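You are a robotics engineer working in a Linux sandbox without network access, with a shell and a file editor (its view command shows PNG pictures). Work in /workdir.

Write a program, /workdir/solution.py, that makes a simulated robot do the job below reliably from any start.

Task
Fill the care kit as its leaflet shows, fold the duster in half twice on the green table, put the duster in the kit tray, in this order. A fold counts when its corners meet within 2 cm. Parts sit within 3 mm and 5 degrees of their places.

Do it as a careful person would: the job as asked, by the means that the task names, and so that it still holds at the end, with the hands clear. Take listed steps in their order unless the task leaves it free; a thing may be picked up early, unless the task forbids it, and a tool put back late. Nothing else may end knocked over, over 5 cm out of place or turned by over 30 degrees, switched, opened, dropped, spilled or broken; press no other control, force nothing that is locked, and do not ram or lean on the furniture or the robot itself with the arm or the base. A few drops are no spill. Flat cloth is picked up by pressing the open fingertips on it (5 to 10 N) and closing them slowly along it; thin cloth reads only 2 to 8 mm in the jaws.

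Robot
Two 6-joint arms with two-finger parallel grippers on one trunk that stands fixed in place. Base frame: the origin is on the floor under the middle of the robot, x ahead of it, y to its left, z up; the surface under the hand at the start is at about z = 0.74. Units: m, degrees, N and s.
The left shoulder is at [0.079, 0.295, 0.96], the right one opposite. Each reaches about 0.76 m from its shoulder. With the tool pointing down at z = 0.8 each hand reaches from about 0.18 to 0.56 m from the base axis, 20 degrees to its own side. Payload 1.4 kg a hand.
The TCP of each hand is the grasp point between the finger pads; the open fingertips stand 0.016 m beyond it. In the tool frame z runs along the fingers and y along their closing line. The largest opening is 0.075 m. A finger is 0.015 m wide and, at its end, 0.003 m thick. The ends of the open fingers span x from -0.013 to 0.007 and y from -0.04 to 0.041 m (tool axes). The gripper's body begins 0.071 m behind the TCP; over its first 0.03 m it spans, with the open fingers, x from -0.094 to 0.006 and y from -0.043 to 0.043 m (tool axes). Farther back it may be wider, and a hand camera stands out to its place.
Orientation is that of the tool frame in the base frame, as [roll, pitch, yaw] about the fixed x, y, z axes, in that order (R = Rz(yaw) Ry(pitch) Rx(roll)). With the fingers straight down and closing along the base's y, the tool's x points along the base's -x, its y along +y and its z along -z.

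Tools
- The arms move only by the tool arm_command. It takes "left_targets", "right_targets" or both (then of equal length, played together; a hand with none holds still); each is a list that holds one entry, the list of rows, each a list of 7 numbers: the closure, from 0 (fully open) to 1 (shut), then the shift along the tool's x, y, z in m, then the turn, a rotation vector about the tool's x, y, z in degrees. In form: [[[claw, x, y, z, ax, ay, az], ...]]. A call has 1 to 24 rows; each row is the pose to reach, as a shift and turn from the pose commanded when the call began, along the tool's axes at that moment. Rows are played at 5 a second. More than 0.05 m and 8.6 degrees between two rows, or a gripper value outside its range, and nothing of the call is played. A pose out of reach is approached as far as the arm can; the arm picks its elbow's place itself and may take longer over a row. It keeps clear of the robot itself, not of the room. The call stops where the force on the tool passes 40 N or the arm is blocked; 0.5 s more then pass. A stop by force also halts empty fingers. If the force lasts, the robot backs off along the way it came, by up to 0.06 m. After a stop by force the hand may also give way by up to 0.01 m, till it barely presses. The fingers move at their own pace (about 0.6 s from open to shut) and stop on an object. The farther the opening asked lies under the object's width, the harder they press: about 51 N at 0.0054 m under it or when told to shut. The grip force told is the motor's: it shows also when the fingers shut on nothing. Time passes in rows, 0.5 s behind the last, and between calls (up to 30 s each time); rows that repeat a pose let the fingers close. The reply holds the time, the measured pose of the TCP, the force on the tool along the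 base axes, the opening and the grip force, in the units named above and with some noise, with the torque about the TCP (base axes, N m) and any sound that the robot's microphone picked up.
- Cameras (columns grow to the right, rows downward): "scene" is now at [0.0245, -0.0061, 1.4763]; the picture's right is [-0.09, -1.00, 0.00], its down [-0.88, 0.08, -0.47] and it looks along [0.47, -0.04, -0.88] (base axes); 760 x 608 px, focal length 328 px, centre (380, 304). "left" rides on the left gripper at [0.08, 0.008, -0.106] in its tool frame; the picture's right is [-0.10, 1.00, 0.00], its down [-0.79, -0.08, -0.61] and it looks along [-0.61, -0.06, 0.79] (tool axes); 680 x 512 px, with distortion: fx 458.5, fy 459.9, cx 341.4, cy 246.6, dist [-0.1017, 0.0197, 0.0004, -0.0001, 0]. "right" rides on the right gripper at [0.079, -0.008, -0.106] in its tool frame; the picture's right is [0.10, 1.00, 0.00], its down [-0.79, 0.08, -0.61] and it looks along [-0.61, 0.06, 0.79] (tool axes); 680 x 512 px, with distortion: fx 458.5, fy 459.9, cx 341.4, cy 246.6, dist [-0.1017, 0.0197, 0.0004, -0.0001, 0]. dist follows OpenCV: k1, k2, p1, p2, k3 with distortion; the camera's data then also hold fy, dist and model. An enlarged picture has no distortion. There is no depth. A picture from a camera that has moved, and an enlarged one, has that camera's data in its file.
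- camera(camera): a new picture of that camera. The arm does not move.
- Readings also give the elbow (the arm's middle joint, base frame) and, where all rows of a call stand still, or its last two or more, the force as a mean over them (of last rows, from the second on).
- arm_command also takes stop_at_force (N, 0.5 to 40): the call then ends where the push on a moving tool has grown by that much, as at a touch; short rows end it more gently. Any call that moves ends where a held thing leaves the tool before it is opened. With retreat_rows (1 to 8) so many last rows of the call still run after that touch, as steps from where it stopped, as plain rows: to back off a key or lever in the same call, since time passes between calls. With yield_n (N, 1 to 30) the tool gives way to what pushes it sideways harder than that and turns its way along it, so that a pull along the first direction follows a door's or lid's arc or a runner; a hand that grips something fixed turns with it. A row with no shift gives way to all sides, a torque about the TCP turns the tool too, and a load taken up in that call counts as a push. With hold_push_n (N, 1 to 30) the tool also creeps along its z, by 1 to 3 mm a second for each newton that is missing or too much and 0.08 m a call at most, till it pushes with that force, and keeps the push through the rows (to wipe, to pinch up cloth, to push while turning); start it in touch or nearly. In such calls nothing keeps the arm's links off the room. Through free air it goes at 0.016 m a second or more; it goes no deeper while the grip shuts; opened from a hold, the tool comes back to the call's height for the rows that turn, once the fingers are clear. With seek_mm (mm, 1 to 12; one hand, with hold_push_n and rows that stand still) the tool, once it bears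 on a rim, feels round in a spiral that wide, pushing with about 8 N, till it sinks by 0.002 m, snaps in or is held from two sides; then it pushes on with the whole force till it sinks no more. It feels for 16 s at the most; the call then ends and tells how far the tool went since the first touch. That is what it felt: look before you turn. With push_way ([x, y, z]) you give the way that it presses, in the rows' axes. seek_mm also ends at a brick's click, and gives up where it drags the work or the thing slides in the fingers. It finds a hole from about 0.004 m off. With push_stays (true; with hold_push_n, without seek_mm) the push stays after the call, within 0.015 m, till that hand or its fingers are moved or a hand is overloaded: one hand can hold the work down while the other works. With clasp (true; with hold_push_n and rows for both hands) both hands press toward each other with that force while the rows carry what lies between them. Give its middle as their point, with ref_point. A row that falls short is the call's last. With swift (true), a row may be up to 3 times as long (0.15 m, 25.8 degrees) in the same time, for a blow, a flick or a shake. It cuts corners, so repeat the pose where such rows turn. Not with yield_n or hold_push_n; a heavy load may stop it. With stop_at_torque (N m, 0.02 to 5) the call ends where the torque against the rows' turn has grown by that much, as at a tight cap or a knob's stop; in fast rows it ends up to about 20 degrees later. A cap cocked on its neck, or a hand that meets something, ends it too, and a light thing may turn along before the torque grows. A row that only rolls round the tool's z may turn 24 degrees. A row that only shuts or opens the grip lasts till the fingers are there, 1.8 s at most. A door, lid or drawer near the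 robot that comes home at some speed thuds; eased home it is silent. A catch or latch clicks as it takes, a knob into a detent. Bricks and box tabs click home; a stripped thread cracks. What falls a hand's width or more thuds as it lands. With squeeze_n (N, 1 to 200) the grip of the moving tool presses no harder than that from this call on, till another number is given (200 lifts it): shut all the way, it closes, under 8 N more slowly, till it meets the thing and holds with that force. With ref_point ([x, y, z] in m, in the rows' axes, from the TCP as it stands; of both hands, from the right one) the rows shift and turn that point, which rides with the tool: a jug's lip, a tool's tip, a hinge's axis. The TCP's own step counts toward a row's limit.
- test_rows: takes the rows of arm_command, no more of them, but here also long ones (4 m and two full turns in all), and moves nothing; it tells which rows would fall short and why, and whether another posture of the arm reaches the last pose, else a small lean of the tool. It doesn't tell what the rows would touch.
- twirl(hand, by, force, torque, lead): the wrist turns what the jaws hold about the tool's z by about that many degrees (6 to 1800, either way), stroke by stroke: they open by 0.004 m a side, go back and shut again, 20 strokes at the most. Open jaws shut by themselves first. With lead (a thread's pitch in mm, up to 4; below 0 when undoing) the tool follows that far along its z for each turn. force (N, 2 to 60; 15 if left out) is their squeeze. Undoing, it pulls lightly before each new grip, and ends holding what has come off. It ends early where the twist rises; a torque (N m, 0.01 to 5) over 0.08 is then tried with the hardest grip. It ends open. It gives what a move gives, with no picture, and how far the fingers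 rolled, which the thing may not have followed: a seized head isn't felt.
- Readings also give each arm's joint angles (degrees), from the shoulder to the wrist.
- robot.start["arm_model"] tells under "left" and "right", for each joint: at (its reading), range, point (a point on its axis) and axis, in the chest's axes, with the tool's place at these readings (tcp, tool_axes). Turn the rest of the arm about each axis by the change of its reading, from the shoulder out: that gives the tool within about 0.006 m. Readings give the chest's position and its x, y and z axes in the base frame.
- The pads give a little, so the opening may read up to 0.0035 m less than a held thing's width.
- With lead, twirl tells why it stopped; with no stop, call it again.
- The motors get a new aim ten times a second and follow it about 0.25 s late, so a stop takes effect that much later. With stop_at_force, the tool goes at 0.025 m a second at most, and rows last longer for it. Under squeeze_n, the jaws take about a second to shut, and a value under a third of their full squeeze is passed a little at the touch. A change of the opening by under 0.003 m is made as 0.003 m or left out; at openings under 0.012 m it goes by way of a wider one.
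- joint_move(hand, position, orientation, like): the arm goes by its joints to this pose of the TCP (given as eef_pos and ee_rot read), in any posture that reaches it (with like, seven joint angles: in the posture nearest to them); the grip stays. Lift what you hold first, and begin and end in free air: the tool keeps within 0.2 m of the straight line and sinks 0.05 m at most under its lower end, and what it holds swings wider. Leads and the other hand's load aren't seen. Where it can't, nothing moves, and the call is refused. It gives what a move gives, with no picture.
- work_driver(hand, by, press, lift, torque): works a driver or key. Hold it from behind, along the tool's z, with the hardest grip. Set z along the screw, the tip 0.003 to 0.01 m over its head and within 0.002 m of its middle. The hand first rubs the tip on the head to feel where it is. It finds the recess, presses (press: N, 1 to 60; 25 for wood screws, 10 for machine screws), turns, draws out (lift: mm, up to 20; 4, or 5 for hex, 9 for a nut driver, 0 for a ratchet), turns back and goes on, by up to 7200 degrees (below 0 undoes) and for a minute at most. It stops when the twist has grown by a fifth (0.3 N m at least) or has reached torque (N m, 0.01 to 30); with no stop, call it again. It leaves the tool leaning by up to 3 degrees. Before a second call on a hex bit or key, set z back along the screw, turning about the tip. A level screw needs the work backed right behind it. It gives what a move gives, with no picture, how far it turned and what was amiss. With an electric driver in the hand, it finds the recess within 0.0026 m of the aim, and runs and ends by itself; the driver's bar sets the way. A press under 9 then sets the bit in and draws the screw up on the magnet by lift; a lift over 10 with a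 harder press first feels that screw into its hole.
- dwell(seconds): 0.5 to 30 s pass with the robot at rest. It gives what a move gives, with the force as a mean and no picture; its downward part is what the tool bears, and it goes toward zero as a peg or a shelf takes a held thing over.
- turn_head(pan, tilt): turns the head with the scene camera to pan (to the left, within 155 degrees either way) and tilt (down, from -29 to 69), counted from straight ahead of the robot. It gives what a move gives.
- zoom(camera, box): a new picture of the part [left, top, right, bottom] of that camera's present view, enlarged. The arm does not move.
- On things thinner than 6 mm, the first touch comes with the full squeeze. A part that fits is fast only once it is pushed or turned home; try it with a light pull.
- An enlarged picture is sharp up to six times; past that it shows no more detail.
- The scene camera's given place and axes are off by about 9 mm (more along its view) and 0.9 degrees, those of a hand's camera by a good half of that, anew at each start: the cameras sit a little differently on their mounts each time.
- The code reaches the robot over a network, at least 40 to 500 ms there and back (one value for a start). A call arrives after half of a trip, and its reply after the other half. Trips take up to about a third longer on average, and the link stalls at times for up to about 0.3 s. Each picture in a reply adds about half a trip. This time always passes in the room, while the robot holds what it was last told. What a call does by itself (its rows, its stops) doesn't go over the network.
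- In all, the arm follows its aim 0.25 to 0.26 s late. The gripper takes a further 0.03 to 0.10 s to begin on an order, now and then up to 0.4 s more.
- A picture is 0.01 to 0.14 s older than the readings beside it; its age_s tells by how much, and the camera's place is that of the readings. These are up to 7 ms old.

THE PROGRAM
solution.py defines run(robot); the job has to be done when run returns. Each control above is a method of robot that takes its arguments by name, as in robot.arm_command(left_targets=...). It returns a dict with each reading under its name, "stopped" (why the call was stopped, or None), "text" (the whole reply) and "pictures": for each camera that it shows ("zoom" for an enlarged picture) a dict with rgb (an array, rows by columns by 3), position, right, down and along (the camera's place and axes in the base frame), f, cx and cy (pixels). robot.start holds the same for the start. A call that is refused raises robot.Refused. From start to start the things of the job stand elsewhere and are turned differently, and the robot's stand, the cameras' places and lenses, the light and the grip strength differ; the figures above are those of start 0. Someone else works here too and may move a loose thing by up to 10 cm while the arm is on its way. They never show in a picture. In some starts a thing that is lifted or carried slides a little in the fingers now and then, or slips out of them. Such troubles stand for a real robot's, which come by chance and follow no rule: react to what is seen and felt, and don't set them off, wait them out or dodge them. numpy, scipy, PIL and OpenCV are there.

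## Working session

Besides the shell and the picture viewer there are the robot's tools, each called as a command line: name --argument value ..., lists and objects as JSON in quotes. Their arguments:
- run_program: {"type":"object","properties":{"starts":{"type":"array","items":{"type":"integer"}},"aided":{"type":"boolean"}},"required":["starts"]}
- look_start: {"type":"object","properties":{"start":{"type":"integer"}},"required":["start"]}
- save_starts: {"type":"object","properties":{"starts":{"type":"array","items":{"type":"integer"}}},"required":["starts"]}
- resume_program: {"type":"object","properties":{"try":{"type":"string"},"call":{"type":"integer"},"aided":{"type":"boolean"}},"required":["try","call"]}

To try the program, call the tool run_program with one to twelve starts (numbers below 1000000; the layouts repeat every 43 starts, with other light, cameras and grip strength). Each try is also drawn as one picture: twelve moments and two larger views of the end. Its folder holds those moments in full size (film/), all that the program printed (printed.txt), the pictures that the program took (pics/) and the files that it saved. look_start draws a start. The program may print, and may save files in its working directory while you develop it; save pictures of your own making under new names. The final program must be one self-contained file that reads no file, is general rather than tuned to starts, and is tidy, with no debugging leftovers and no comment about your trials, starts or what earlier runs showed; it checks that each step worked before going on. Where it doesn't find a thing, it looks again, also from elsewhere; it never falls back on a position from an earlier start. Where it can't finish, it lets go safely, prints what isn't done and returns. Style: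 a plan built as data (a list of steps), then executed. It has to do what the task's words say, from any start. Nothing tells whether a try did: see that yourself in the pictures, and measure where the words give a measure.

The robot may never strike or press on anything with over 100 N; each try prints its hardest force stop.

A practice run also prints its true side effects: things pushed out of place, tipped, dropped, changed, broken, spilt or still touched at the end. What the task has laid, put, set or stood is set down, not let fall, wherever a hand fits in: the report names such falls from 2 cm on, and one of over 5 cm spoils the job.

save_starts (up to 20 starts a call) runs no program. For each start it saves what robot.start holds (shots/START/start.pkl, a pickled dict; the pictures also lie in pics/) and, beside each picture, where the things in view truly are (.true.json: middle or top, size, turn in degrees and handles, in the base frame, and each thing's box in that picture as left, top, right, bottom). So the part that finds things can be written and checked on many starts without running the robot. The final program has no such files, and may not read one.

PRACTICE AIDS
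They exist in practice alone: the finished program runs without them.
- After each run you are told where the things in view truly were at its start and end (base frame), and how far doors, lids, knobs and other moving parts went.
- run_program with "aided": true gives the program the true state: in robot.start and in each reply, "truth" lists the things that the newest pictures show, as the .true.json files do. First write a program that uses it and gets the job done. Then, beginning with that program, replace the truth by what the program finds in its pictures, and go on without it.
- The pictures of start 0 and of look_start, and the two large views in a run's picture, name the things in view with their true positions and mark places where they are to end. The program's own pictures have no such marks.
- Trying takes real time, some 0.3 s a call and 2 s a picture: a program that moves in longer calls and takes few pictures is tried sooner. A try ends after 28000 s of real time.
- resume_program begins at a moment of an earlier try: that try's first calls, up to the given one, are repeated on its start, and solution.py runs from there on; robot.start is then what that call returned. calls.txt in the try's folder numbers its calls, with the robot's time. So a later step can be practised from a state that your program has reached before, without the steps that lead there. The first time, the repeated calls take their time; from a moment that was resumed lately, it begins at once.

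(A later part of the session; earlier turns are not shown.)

View /workdir/pics/m.png

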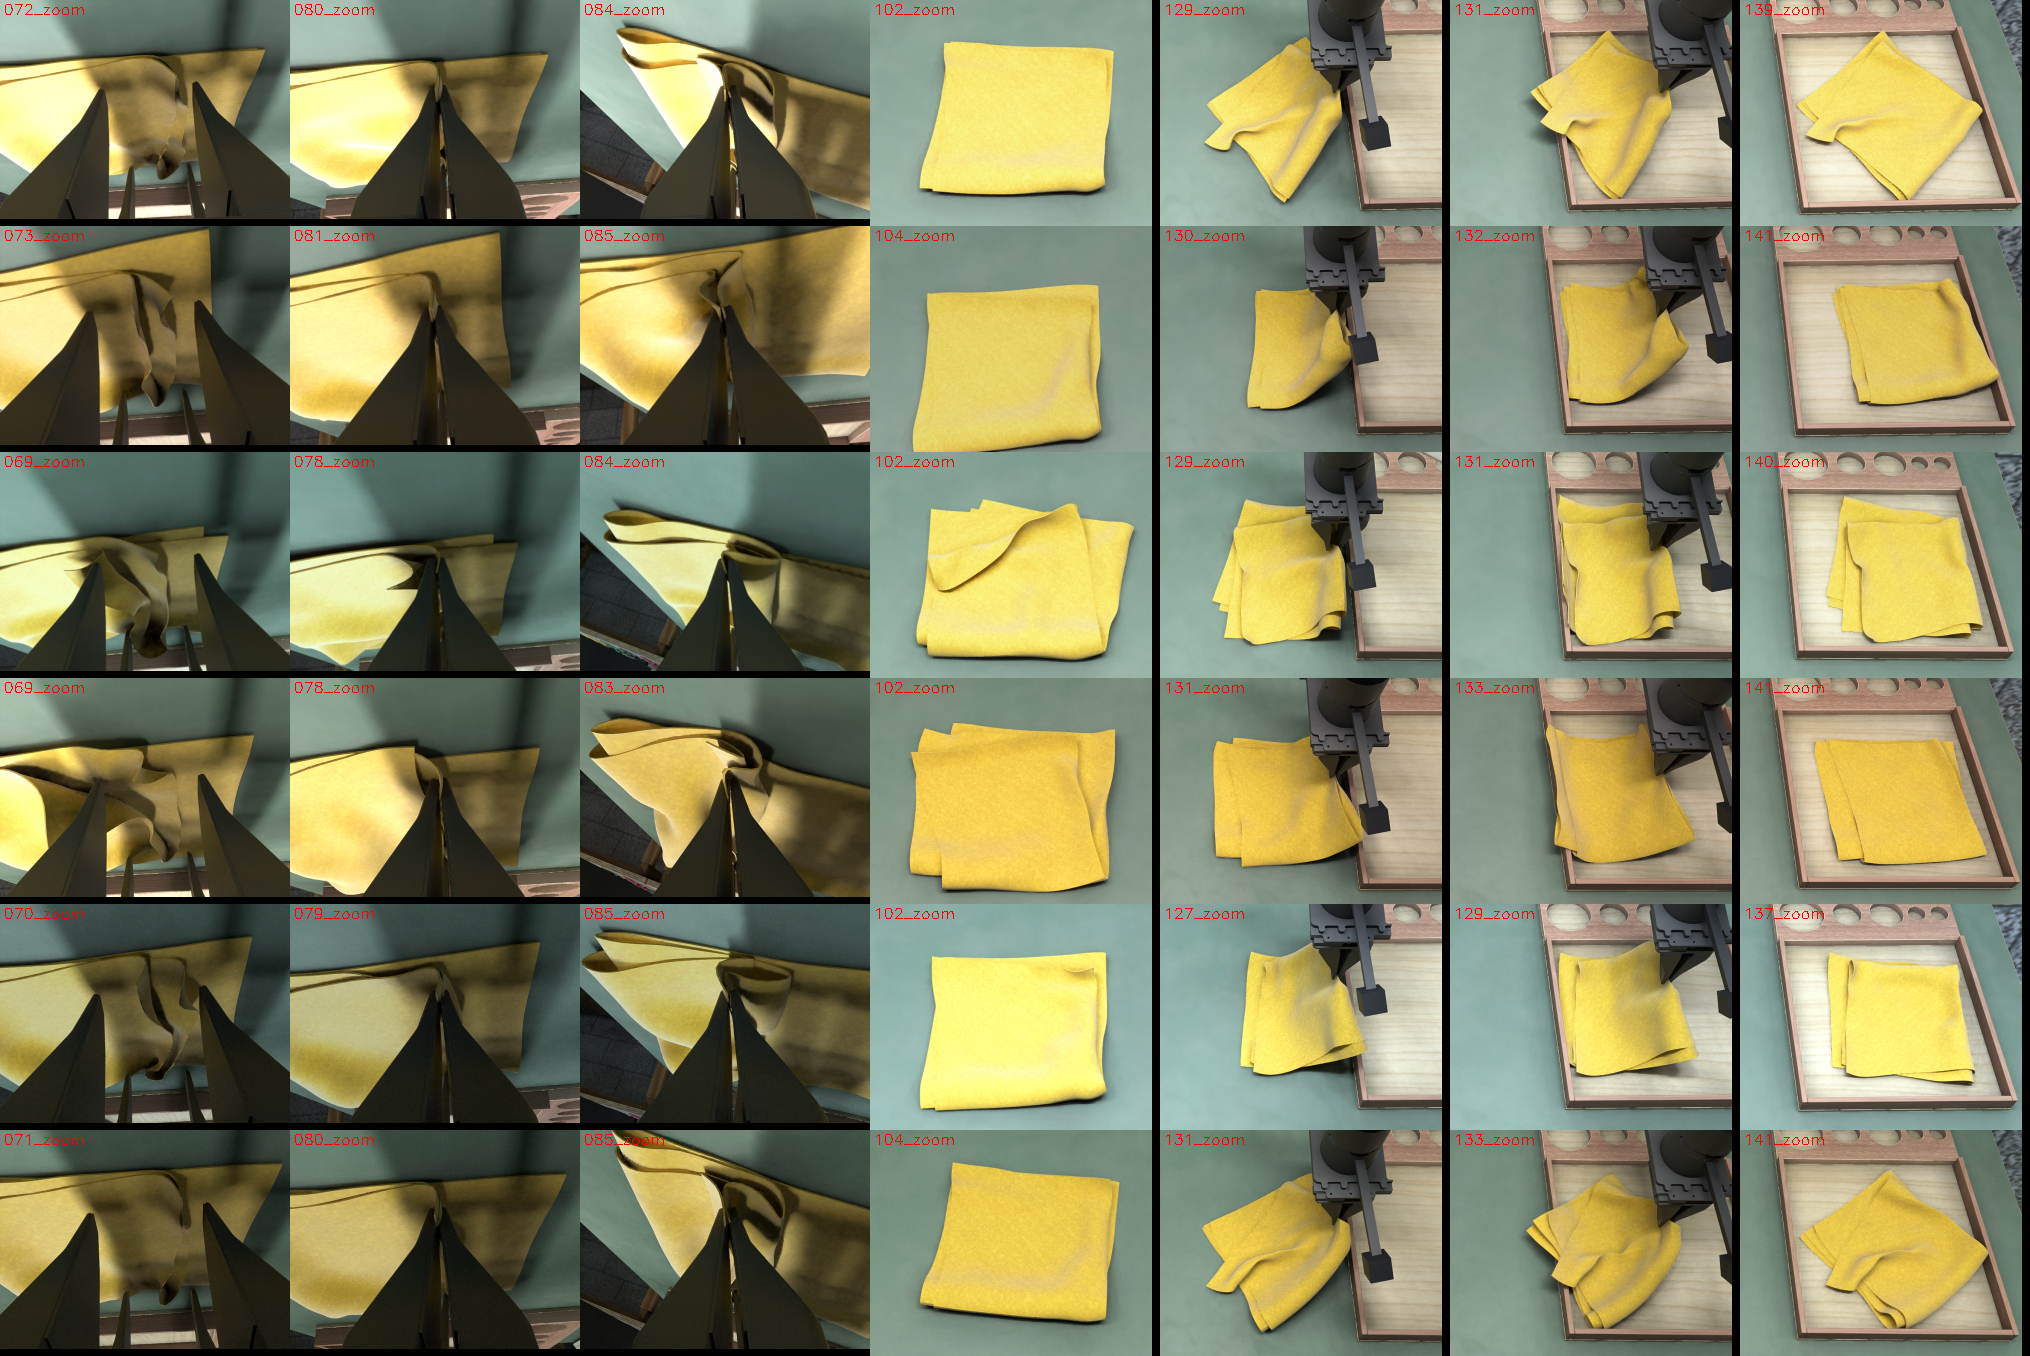

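```bash
cd /workdir && ls && wc -l src/*.py dev/zz.py dev/zc.py dev/ka.py dev/devx.py && cat src/i_cloth.py
```

```text
__pycache__
dev
k.sh
lg.sh
mk.sh
pics
q.sh
runs
shots
solution.py
src
start0
summ.py
v.sh
w.sh
   10 src/a_head.py
  124 src/b_geom.py
  143 src/c_view.py
  148 src/d_things.py
  137 src/d_tray.py
  282 src/e_arm.py
  175 src/g_cell.py
  315 src/h_kit.py
   90 src/i_cloth.py
   61 dev/zz.py
   35 dev/zc.py
   36 dev/ka.py
   53 dev/devx.py
 1609 total

# ---------------------------------------------------------------- handling cloth

TIP = np.array([0.005, 0.0, 0.016])
AHEAD, LEFT = np.eye(3)[:2]


def toward(degrees):
    return about_z(degrees)[:, 0]


def hand_at(tip, heading, lean, tilt=0.0):
    """The pose with the fingertips at a place. Tilt swings the tips to the left of the heading."""
    return placing(TIP, tip, turned(toward(heading) * np.radians(tilt)) @ attitude(heading, lean))


def roomy(cell, arm, pose):
    return min(room_for(arm, pose), clearance(cell, pose.outward(HAND)))


def roomiest(cell, options):
    """Of sets of poses, in order of preference, the first that leaves room for its hands, else the best."""
    best = -np.inf, None
    for poses in options:
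        room = min(roomy(cell, arm, pose) for arm, pose in poses.items())
        best = max(best, (room, poses), key=lambda option: option[0])
        if room > 0.006:
            break
    if best[0] < 0.006: print('   tight', mm(best[0])) #D
    if best[0] < -0.012:
        raise Trouble("the duster lies where the hands have no room")
    return best[1]


def level_hand(cell, arm, tip, heading, lean, turns=20):
    """A pose with a level closing line, as near to this heading and lean as there is room for."""
    options = sorted((more + 1.3 * abs(turn), more, turn) for more in range(0, 39 - int(lean), 3) for turn in range(-turns, turns + 1, 5))
    return roomiest(cell, ({arm: hand_at(tip, heading + turn, lean + more)} for _, more, turn in options))[arm]


def facing(cell, middle, across, half, leans, tilt):
    """Both hands facing each other, their tips swung ahead by as near to the tilt as there is room for."""
    return roomiest(cell, ({arm: hand_at(middle + across * half * arm.side, bearing(-across * arm.side), lean, swing * arm.side)
                            for arm, lean in zip(cell.arms, leans)} for swing in sorted(range(-45, 46, 3), key=lambda t: abs(t - tilt))))


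def follow(cell, way, step):
    if not cell.move({arm: [poses[arm] for poses in way] for arm in way[0]}, step, limp=True):
        raise Trouble(f"a hand was stopped: {cell.stopped}")


def press(cell, rows, force):
    down = np.mean([arm.reading.axes.T @ -UP for arm in rows], 0)
    if not cell.play(rows, limp=True, hold_push_n=force, push_way=down.tolist()):
        raise Trouble(f"a hand was stopped: {cell.stopped}")


def come_down(cell, poses, opening):
    """Brings the fingertips from anywhere to just above their poses."""
    cell.grip(list(poses), opening)
    for arm, pose in poses.items():
        cell.travel(arm, arm.drawn_in(pose.shifted(-pose.axes[:, 2] * 0.05)))
    low = {arm: pose.shifted(UP * 0.005) for arm, pose in poses.items()}
    follow(cell, [{arm: pose.shifted(UP * 0.015) for arm, pose in low.items()}, low], 0.012)
    cell.settle(low)


def pinch(cell, poses, opening, force):
    """Presses the open fingertips on the cloth and closes them slowly along it."""
    come_down(cell, poses, opening)
    openings = [opening] * 7 + list(np.linspace(opening, 0, int(opening / 0.0036) + 1)[1:]) + [0.0] * 3
    press(cell, {arm: [(arm.reading, width) for width in openings] for arm in poses}, force)
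    print('   pinch', [(ints(a.pose.outward(TIP) - p.outward(TIP)), mm(a.width), round(a.squeeze)) for a, p in poses.items()]) #D
    if not all(0.001 < arm.width < 0.012 for arm in poses):
        raise Trouble("the fingers did not catch the duster")


def edge_pinch(cell, arm, edge, inward, heading, lean, rise, opening=0.041, outside=0.007, force=8):
    """Pinches all layers at a point of an edge: one finger stands on the table outside it, the other `rise` higher on the cloth."""
    tip = at_height(edge + inward * (opening / 2 - outside), TABLE_Z + rise / 2)
    pose = level_hand(cell, arm, tip, heading, lean)
    pinch(cell, {arm: pose.turned_about(tip, turned(np.cross(inward, UP) * rise / opening))}, opening, force)


def withdraw(cell, arms):
    """Takes empty hands up, apart and aside."""
    apart = unit(flat(cell.left.pose.at - cell.right.pose.at)) * 0.03 + LEFT * 0.05
    follow(cell, [{arm: arm.drawn_in(arm.pose.shifted(UP * 0.03 + apart * arm.side * (len(arms) - 1))) for arm in arms}], 0.03)
    for arm in sorted(arms, key=lambda arm: arm.pose.at[0]):
        cell.park(arm)
```

```bash
cd /workdir && cat dev/zz.py dev/zc.py
```

```text
def ints(v): return str((np.asarray(v)*1e3).round().astype(int).tolist()).replace(' ','')
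def spread(C): return mm(max(norm(p-q) for p in C for q in C))
def cloth(c,tg,at=None,w=.25):
    T=shot(c,c.rim[0].mean(0) if at is None else at,w); t=[t for t in T if t['name']=='duster'][0]; c.top=round((t['top_z']-.74)*1e3); c.open=t['lies_open']; tag(c,tg)
    return to_map(c,t['own_corners'])
def state(c,tg,at,w=.15):
    D=cloth(c,tg,at,w); print(' ',tg,'top',c.top,'S',spread(D),'flat',spread(D[:,:2]),ints(D-D[c.order[0]])); return D
def peek(c,a,tg,box=None): c.from_hand(a,box); tag(c,tg)
def ready_cloth(robot):
    c,s=ready(robot); c.survey_tray(); c.seated=set(PARTS); c.parts={p:standing(hole_floor(c.tray,p)) for p in PARTS}; c.order=[0]; return c,s
def let_go(c,arms,way,w=.022):
    c.grip(arms,w,4,limp=True)
    c.move({a:[a.drawn_in(a.pose.shifted(-a.pose.axes[:,2]*d+way*e)) for d,e in((.012,.003),(.05,.006))] for a in arms},step=.008,limp=True)
def fold1(c,inset=.025,lean=16,pull=.004,drag=.04,tilt=30,z=.008):
    c.survey_duster(); K=duster_corners(c.rim)
    u=unit(flat(K[0]+K[3]-K[1]-K[2])); M=at_height(K.mean(0),TABLE_Z); half=norm(K[0]+K[3]-K[1]-K[2])/4-inset; L=(lean,lean)
    end=np.array([np.clip(.35,c.x0+.05,c.x0+.13),max(0,c.table[1]+.045),TABLE_Z+z]); top=end+AHEAD*(.17+drag)+UP*(.175-z)
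    P={a:level_hand(c,a,M+u*half*a.side,bearing(-u*a.side),lean,35) for a in c.arms}; pinch(c,P,.037,6); half+=pull
    follow(c,[{a:p.shifted(UP*.03) for a,p in P.items()},facing(c,(M+UP*.175)*.7+top*.3,u,half,L,0),facing(c,top,LEFT,half,L,12)],.02)
    follow(c,[facing(c,m,LEFT,half,L,t) for m,t in (((top+end+AHEAD*.02)/2-UP*drag*.2,tilt*.6),(end+AHEAD*.02+UP*.006,tilt),(end,tilt))],.012)
    let_go(c,c.arms,-AHEAD); withdraw(c,c.arms)
    C=cloth(c,'fold1',end+AHEAD*.08); print('GAPS',ints((C[3]-C[0])[:2]),ints((C[2]-C[1])[:2]))
def rect(c):
    c.survey_duster(); K=duster_corners(c.rim)
    if norm(K[0]-K[1])<norm(K[1]-K[2]): K=np.roll(K,1,0)
    return at_height(K.mean(0),TABLE_Z),unit(flat(K[1]+K[2]-K[0]-K[3])),K
def spin(c,way=1,offset=15,r=.10,force=3,stretch=.002,rows=22,gy=.025):
    M,u,K=rect(c); u=u*np.sign(-u[1]*way); h=bearing(u); G=np.array([np.clip(.47,c.x0+.2,c.x0+.225),max(0.,c.table[1]+gy),TABLE_Z])
    def at(k): return {a:M+(G-M)*[min(1,1.5*k),np.clip(2*k-1,0,1),0]-way*a.side*toward(h*(1-k)-offset*way)*(r+stretch*k) for a in c.arms}
    def path(k):
        P={}
        for a,p in at(k).items():
            head=.45*a.heading_to(p)-.55*90*a.side
            P[a]=next((q for q in (hand_at(p,head-(head-a.heading_to(p))*max(0,l-34)/14,l) for l in range(22,45)) if a.reaches(q,.015)),hand_at(p,a.heading_to(p),44))
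        return P
    P=path(0); come_down(c,P,0.); press(c,{a:[(a.reading,0.)]*7 for a in P},force); dz={a:(a.pose.outward(TIP)-P[a].outward(TIP))[2] for a in P}
    W=[path(k) for k in np.linspace(0,1,rows+1)[1:]]; W+=W[-1:]*2
    press(c,{a:[(a.aim(w[a].shifted(UP*dz[a])),0) for w in W] for a in P},force)
    c.move({a:[a.pose.shifted(UP*.04)] for a in P},step=.01); withdraw(c,list(P))
    C=cloth(c,'turned',G); print('spun GAPS',ints((C[3]-C[0])[:2]),ints((C[2]-C[1])[:2]),'angle',round(bearing(way*(C[1]+C[2]-C[0]-C[3]))),'at',ints(C.mean(0)[:2])); return C
def near_end(c):
    c.survey_duster(); K=duster_corners(c.rim); K=K[np.argsort(K[:,0])]; near=K[:2][np.argsort(K[:2,1])]; far=K[2:][np.argsort(K[2:,1])]
    n=unit(flat(far.mean(0)-near.mean(0))); return at_height(near[0],TABLE_Z),at_height(near[1],TABLE_Z),n,np.cross(UP,n)
def edge_at(c,p,n,u):
    P=c.rim[0]; P=P[abs((P-p)@u)<.01]; return p+n*((P-p)@n).min()
def both_edges(c,ats,n,u,lean,w,outside,rise,force=8):
    P={}
    for a,p in ats.items():
        tip=at_height(edge_at(c,p,n,u)+n*(w/2-outside),TABLE_Z+rise/2); q=hand_at(tip,bearing(-u*a.side),lean)
        P[a]=q.turned_about(tip,turned(np.cross(n,UP)*rise/w))
    print('   room',[mm(roomy(c,a,p)) for a,p in P.items()]); pinch(c,P,w,force)
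    T={a:a.pose.outward(TIP) for a in c.arms}; return at_height((T[c.left]+T[c.right])/2,TABLE_Z),(T[c.left]-T[c.right])@u/2
def twist(c,a,M,G,by,force=3):
    n=int(max(abs(by)/5,norm(G-M)/.006,4))
    W=[leaning(a,TIP,M+(G-M)*k,by*(k-.5)+a.heading_to(M)-a.heading_to(M+(G-M)*k),most=44) for k in np.linspace(0,1,n+1)]
    come_down(c,{a:W[0].shifted(UP*.004)},WIDEST); press(c,{a:[(a.reading,WIDEST)]*7},force); dz=(a.pose.outward(TIP)-M)[2]
    press(c,{a:[(a.aim(w.shifted(UP*dz)),WIDEST) for w in W[1:]+W[-1:]*2]},force)
    c.move({a:[a.pose.shifted(UP*.045)]},step=.01); c.park(a)
def rel(D,o,n,u): return ints(np.c_[(D-o)@n,(D-o)@u,D[:,2]-o[2]])
BOX=(130,60,550,376)
NEAR,FAR=[0,3],[1,2]
def fold2(c,ia=.014,ic=.018,lean=28,w=.042,outside=.005,tilt=-25,zl=.012,short=.02,wr=.044,ahead=.018,zr=.008,back=.065,zb=.010,tb=-25,grip=.016,hold=0,hands='lr'):
    R,Lf=c.right,c.left; K,O,n,u=near_end(c); L=(lean,lean)
    M,half=both_edges(c,{Lf:O-u*ia,R:K+u*ic},n,u,lean,w,outside,.0005); off=(O-M)@u
    F=max(c.x0+.215,.48); B=at_height(M+n*(F-.175-M[0])/n[0],TABLE_Z+.17)
    follow(c,[facing(c,M+UP*.025,u,half,L,5),facing(c,(M+B)/2+UP*.01,u,half,L,10),facing(c,B,u,half,L,12)],.015)
    D=cloth(c,'dragged',B+[.18,0,-.17],.18); print('  half',mm(half),'off',mm(off),'held',rel(D[NEAR],Lf.pose.outward(TIP),n,u),'far',rel(D[FAR],at_height(B,TABLE_Z)+u*off,n,u))
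    E=at_height(B,TABLE_Z)+n*(.175-.03-short); mid=E
    P=lambda x,z,t:facing(c,E+n*x+UP*z,u,half,L,t)
    def show(tg): D=cloth(c,tg,mid,.13); peek(c,Lf,tg+'h',BOX); print('  ',tg,'vs tip',rel(D,at_height(Lf.pose.outward(TIP),TABLE_Z),n,u),'z',round((Lf.pose.outward(TIP)[2]-.74)*1e3),mm([a.width for a in c.arms])); return D
    follow(c,[P(-.1,.135,5),P(-.07,.075,tilt*.7),P(-.04,.03,tilt),P(-.015,zl+.004,tilt),P(0,zl,tilt)],.012)
    c.grip(c.arms,wr*.6,4,limp=True); c.left.opening=c.right.opening=wr; Q=P(ahead,zr,0); follow(c,[P(ahead*.6,zl+.002,tilt*.5),P(ahead,zl+.002,0)],.005); show('opened'); c.settle(Q,.001,2)
    c.grip(c.arms,0.,8,limp=True); c.grip(c.arms,0.,1,limp=True); show('regrip')
    follow(c,[P(ahead-.01,.03,0),P(ahead-back*.7,.035,tb*.4),P(ahead-back,.022,tb),P(ahead-back,zb,tb)],.008)
    if hold: c.call('dwell',seconds=hold)
    show('bent'); follow(c,[P(ahead-back,.04,tb*.5),P(-.09,.11,0)],.012); D=show('raised')
    far=at_height(D[FAR].mean(0),TABLE_Z); o=(D[NEAR].mean(0)-(Lf.pose.outward(TIP)+R.pose.outward(TIP))/2)@u; E=far-u*o-n*grip
    Q=P(0,.009,tilt); follow(c,[P(-.07,.08,tilt*.7),P(-.035,.035,tilt),P(-.01,.014,tilt),Q],.01); c.settle(Q,.0015,2); show('relaid')
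    c.grip(c.arms,.03,6,limp=True); c.move({a:[a.drawn_in(a.pose.shifted(UP*.035+n*.006))] for a in c.arms},step=.008,limp=True)
    withdraw(c,c.arms); D=cloth(c,'fold2',mid,.13); print('  FOLD2 S',spread(D),rel(D,far,n,u),'top',c.top); return D,n
def stow(c,n,by=90,w=.04,outside=.006,rise=.003,force=6,H=.07,along=0.):
    R=c.right; T=level_pose(c.tray); ctr=T.outward([-.041,0,TRAY_FLOOR]); k,v=T.axes[:,0],T.axes[:,1]
    c.survey_duster(); M=at_height(duster_corners(c.rim).mean(0),TABLE_Z); G=at_height(ctr+v*max(.27,(M-ctr)@v-.02),TABLE_Z)
    twist(c,c.left if by else R,M,G,by-bearing(n)); D=state(c,'twisted',G,.13)
    c.survey_duster(); K=duster_corners(c.rim); M=at_height(K.mean(0),TABLE_Z); e=edge_at(c,M+k*along,v,k)
    edge_pinch(c,R,e,v,0,10,rise,w,outside,force); p=at_height(R.pose.outward(TIP),TABLE_Z); peek(c,R,'nip',BOX); state(c,'nipped',G,.13)
    P=lambda y,z:{R:level_hand(c,R,at_height(ctr+k*along+v*y,TABLE_Z+z),0,10,0)}; y0=(p-ctr)@v
    follow(c,[P(y0,.02),P(y0-.01,H*.7),P(min(y0-.03,.14),H)],.008); state(c,'lifted',ctr+v*.17,.17)
    follow(c,[P(.05,H),P(.0,H*.85)],.008); state(c,'across',ctr+v*.07,.17)
    follow(c,[P(-.05,.04),P(-.08,.016),P(-.085,.012)],.008); state(c,'laid',ctr,.17)
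    let_go(c,[R],v*0,.03); withdraw(c,[R]); D=state(c,'tray',ctr,.17); print('  at',rel(D[:1],ctr,k,v))
def experiment(robot):
    c,s=ready_cloth(robot); fold1(c); spin(c)
    A,B={0:({},{}),10:(dict(tb=0,zb=.014),dict(by=0,w=.05)),14:(dict(tb=-35,hold=5),dict(H=.05)),28:(dict(zr=.006,back=.08),dict(by=0,w=.044,H=.055,force=8)),29:(dict(zr=.01,hold=5),dict(w=.032,H=.09)),8:(dict(ahead=.022,wr=.05),dict(w=.048,H=.06))}[s]
    D,n=fold2(c,**A); stow(c,n,**B)
```

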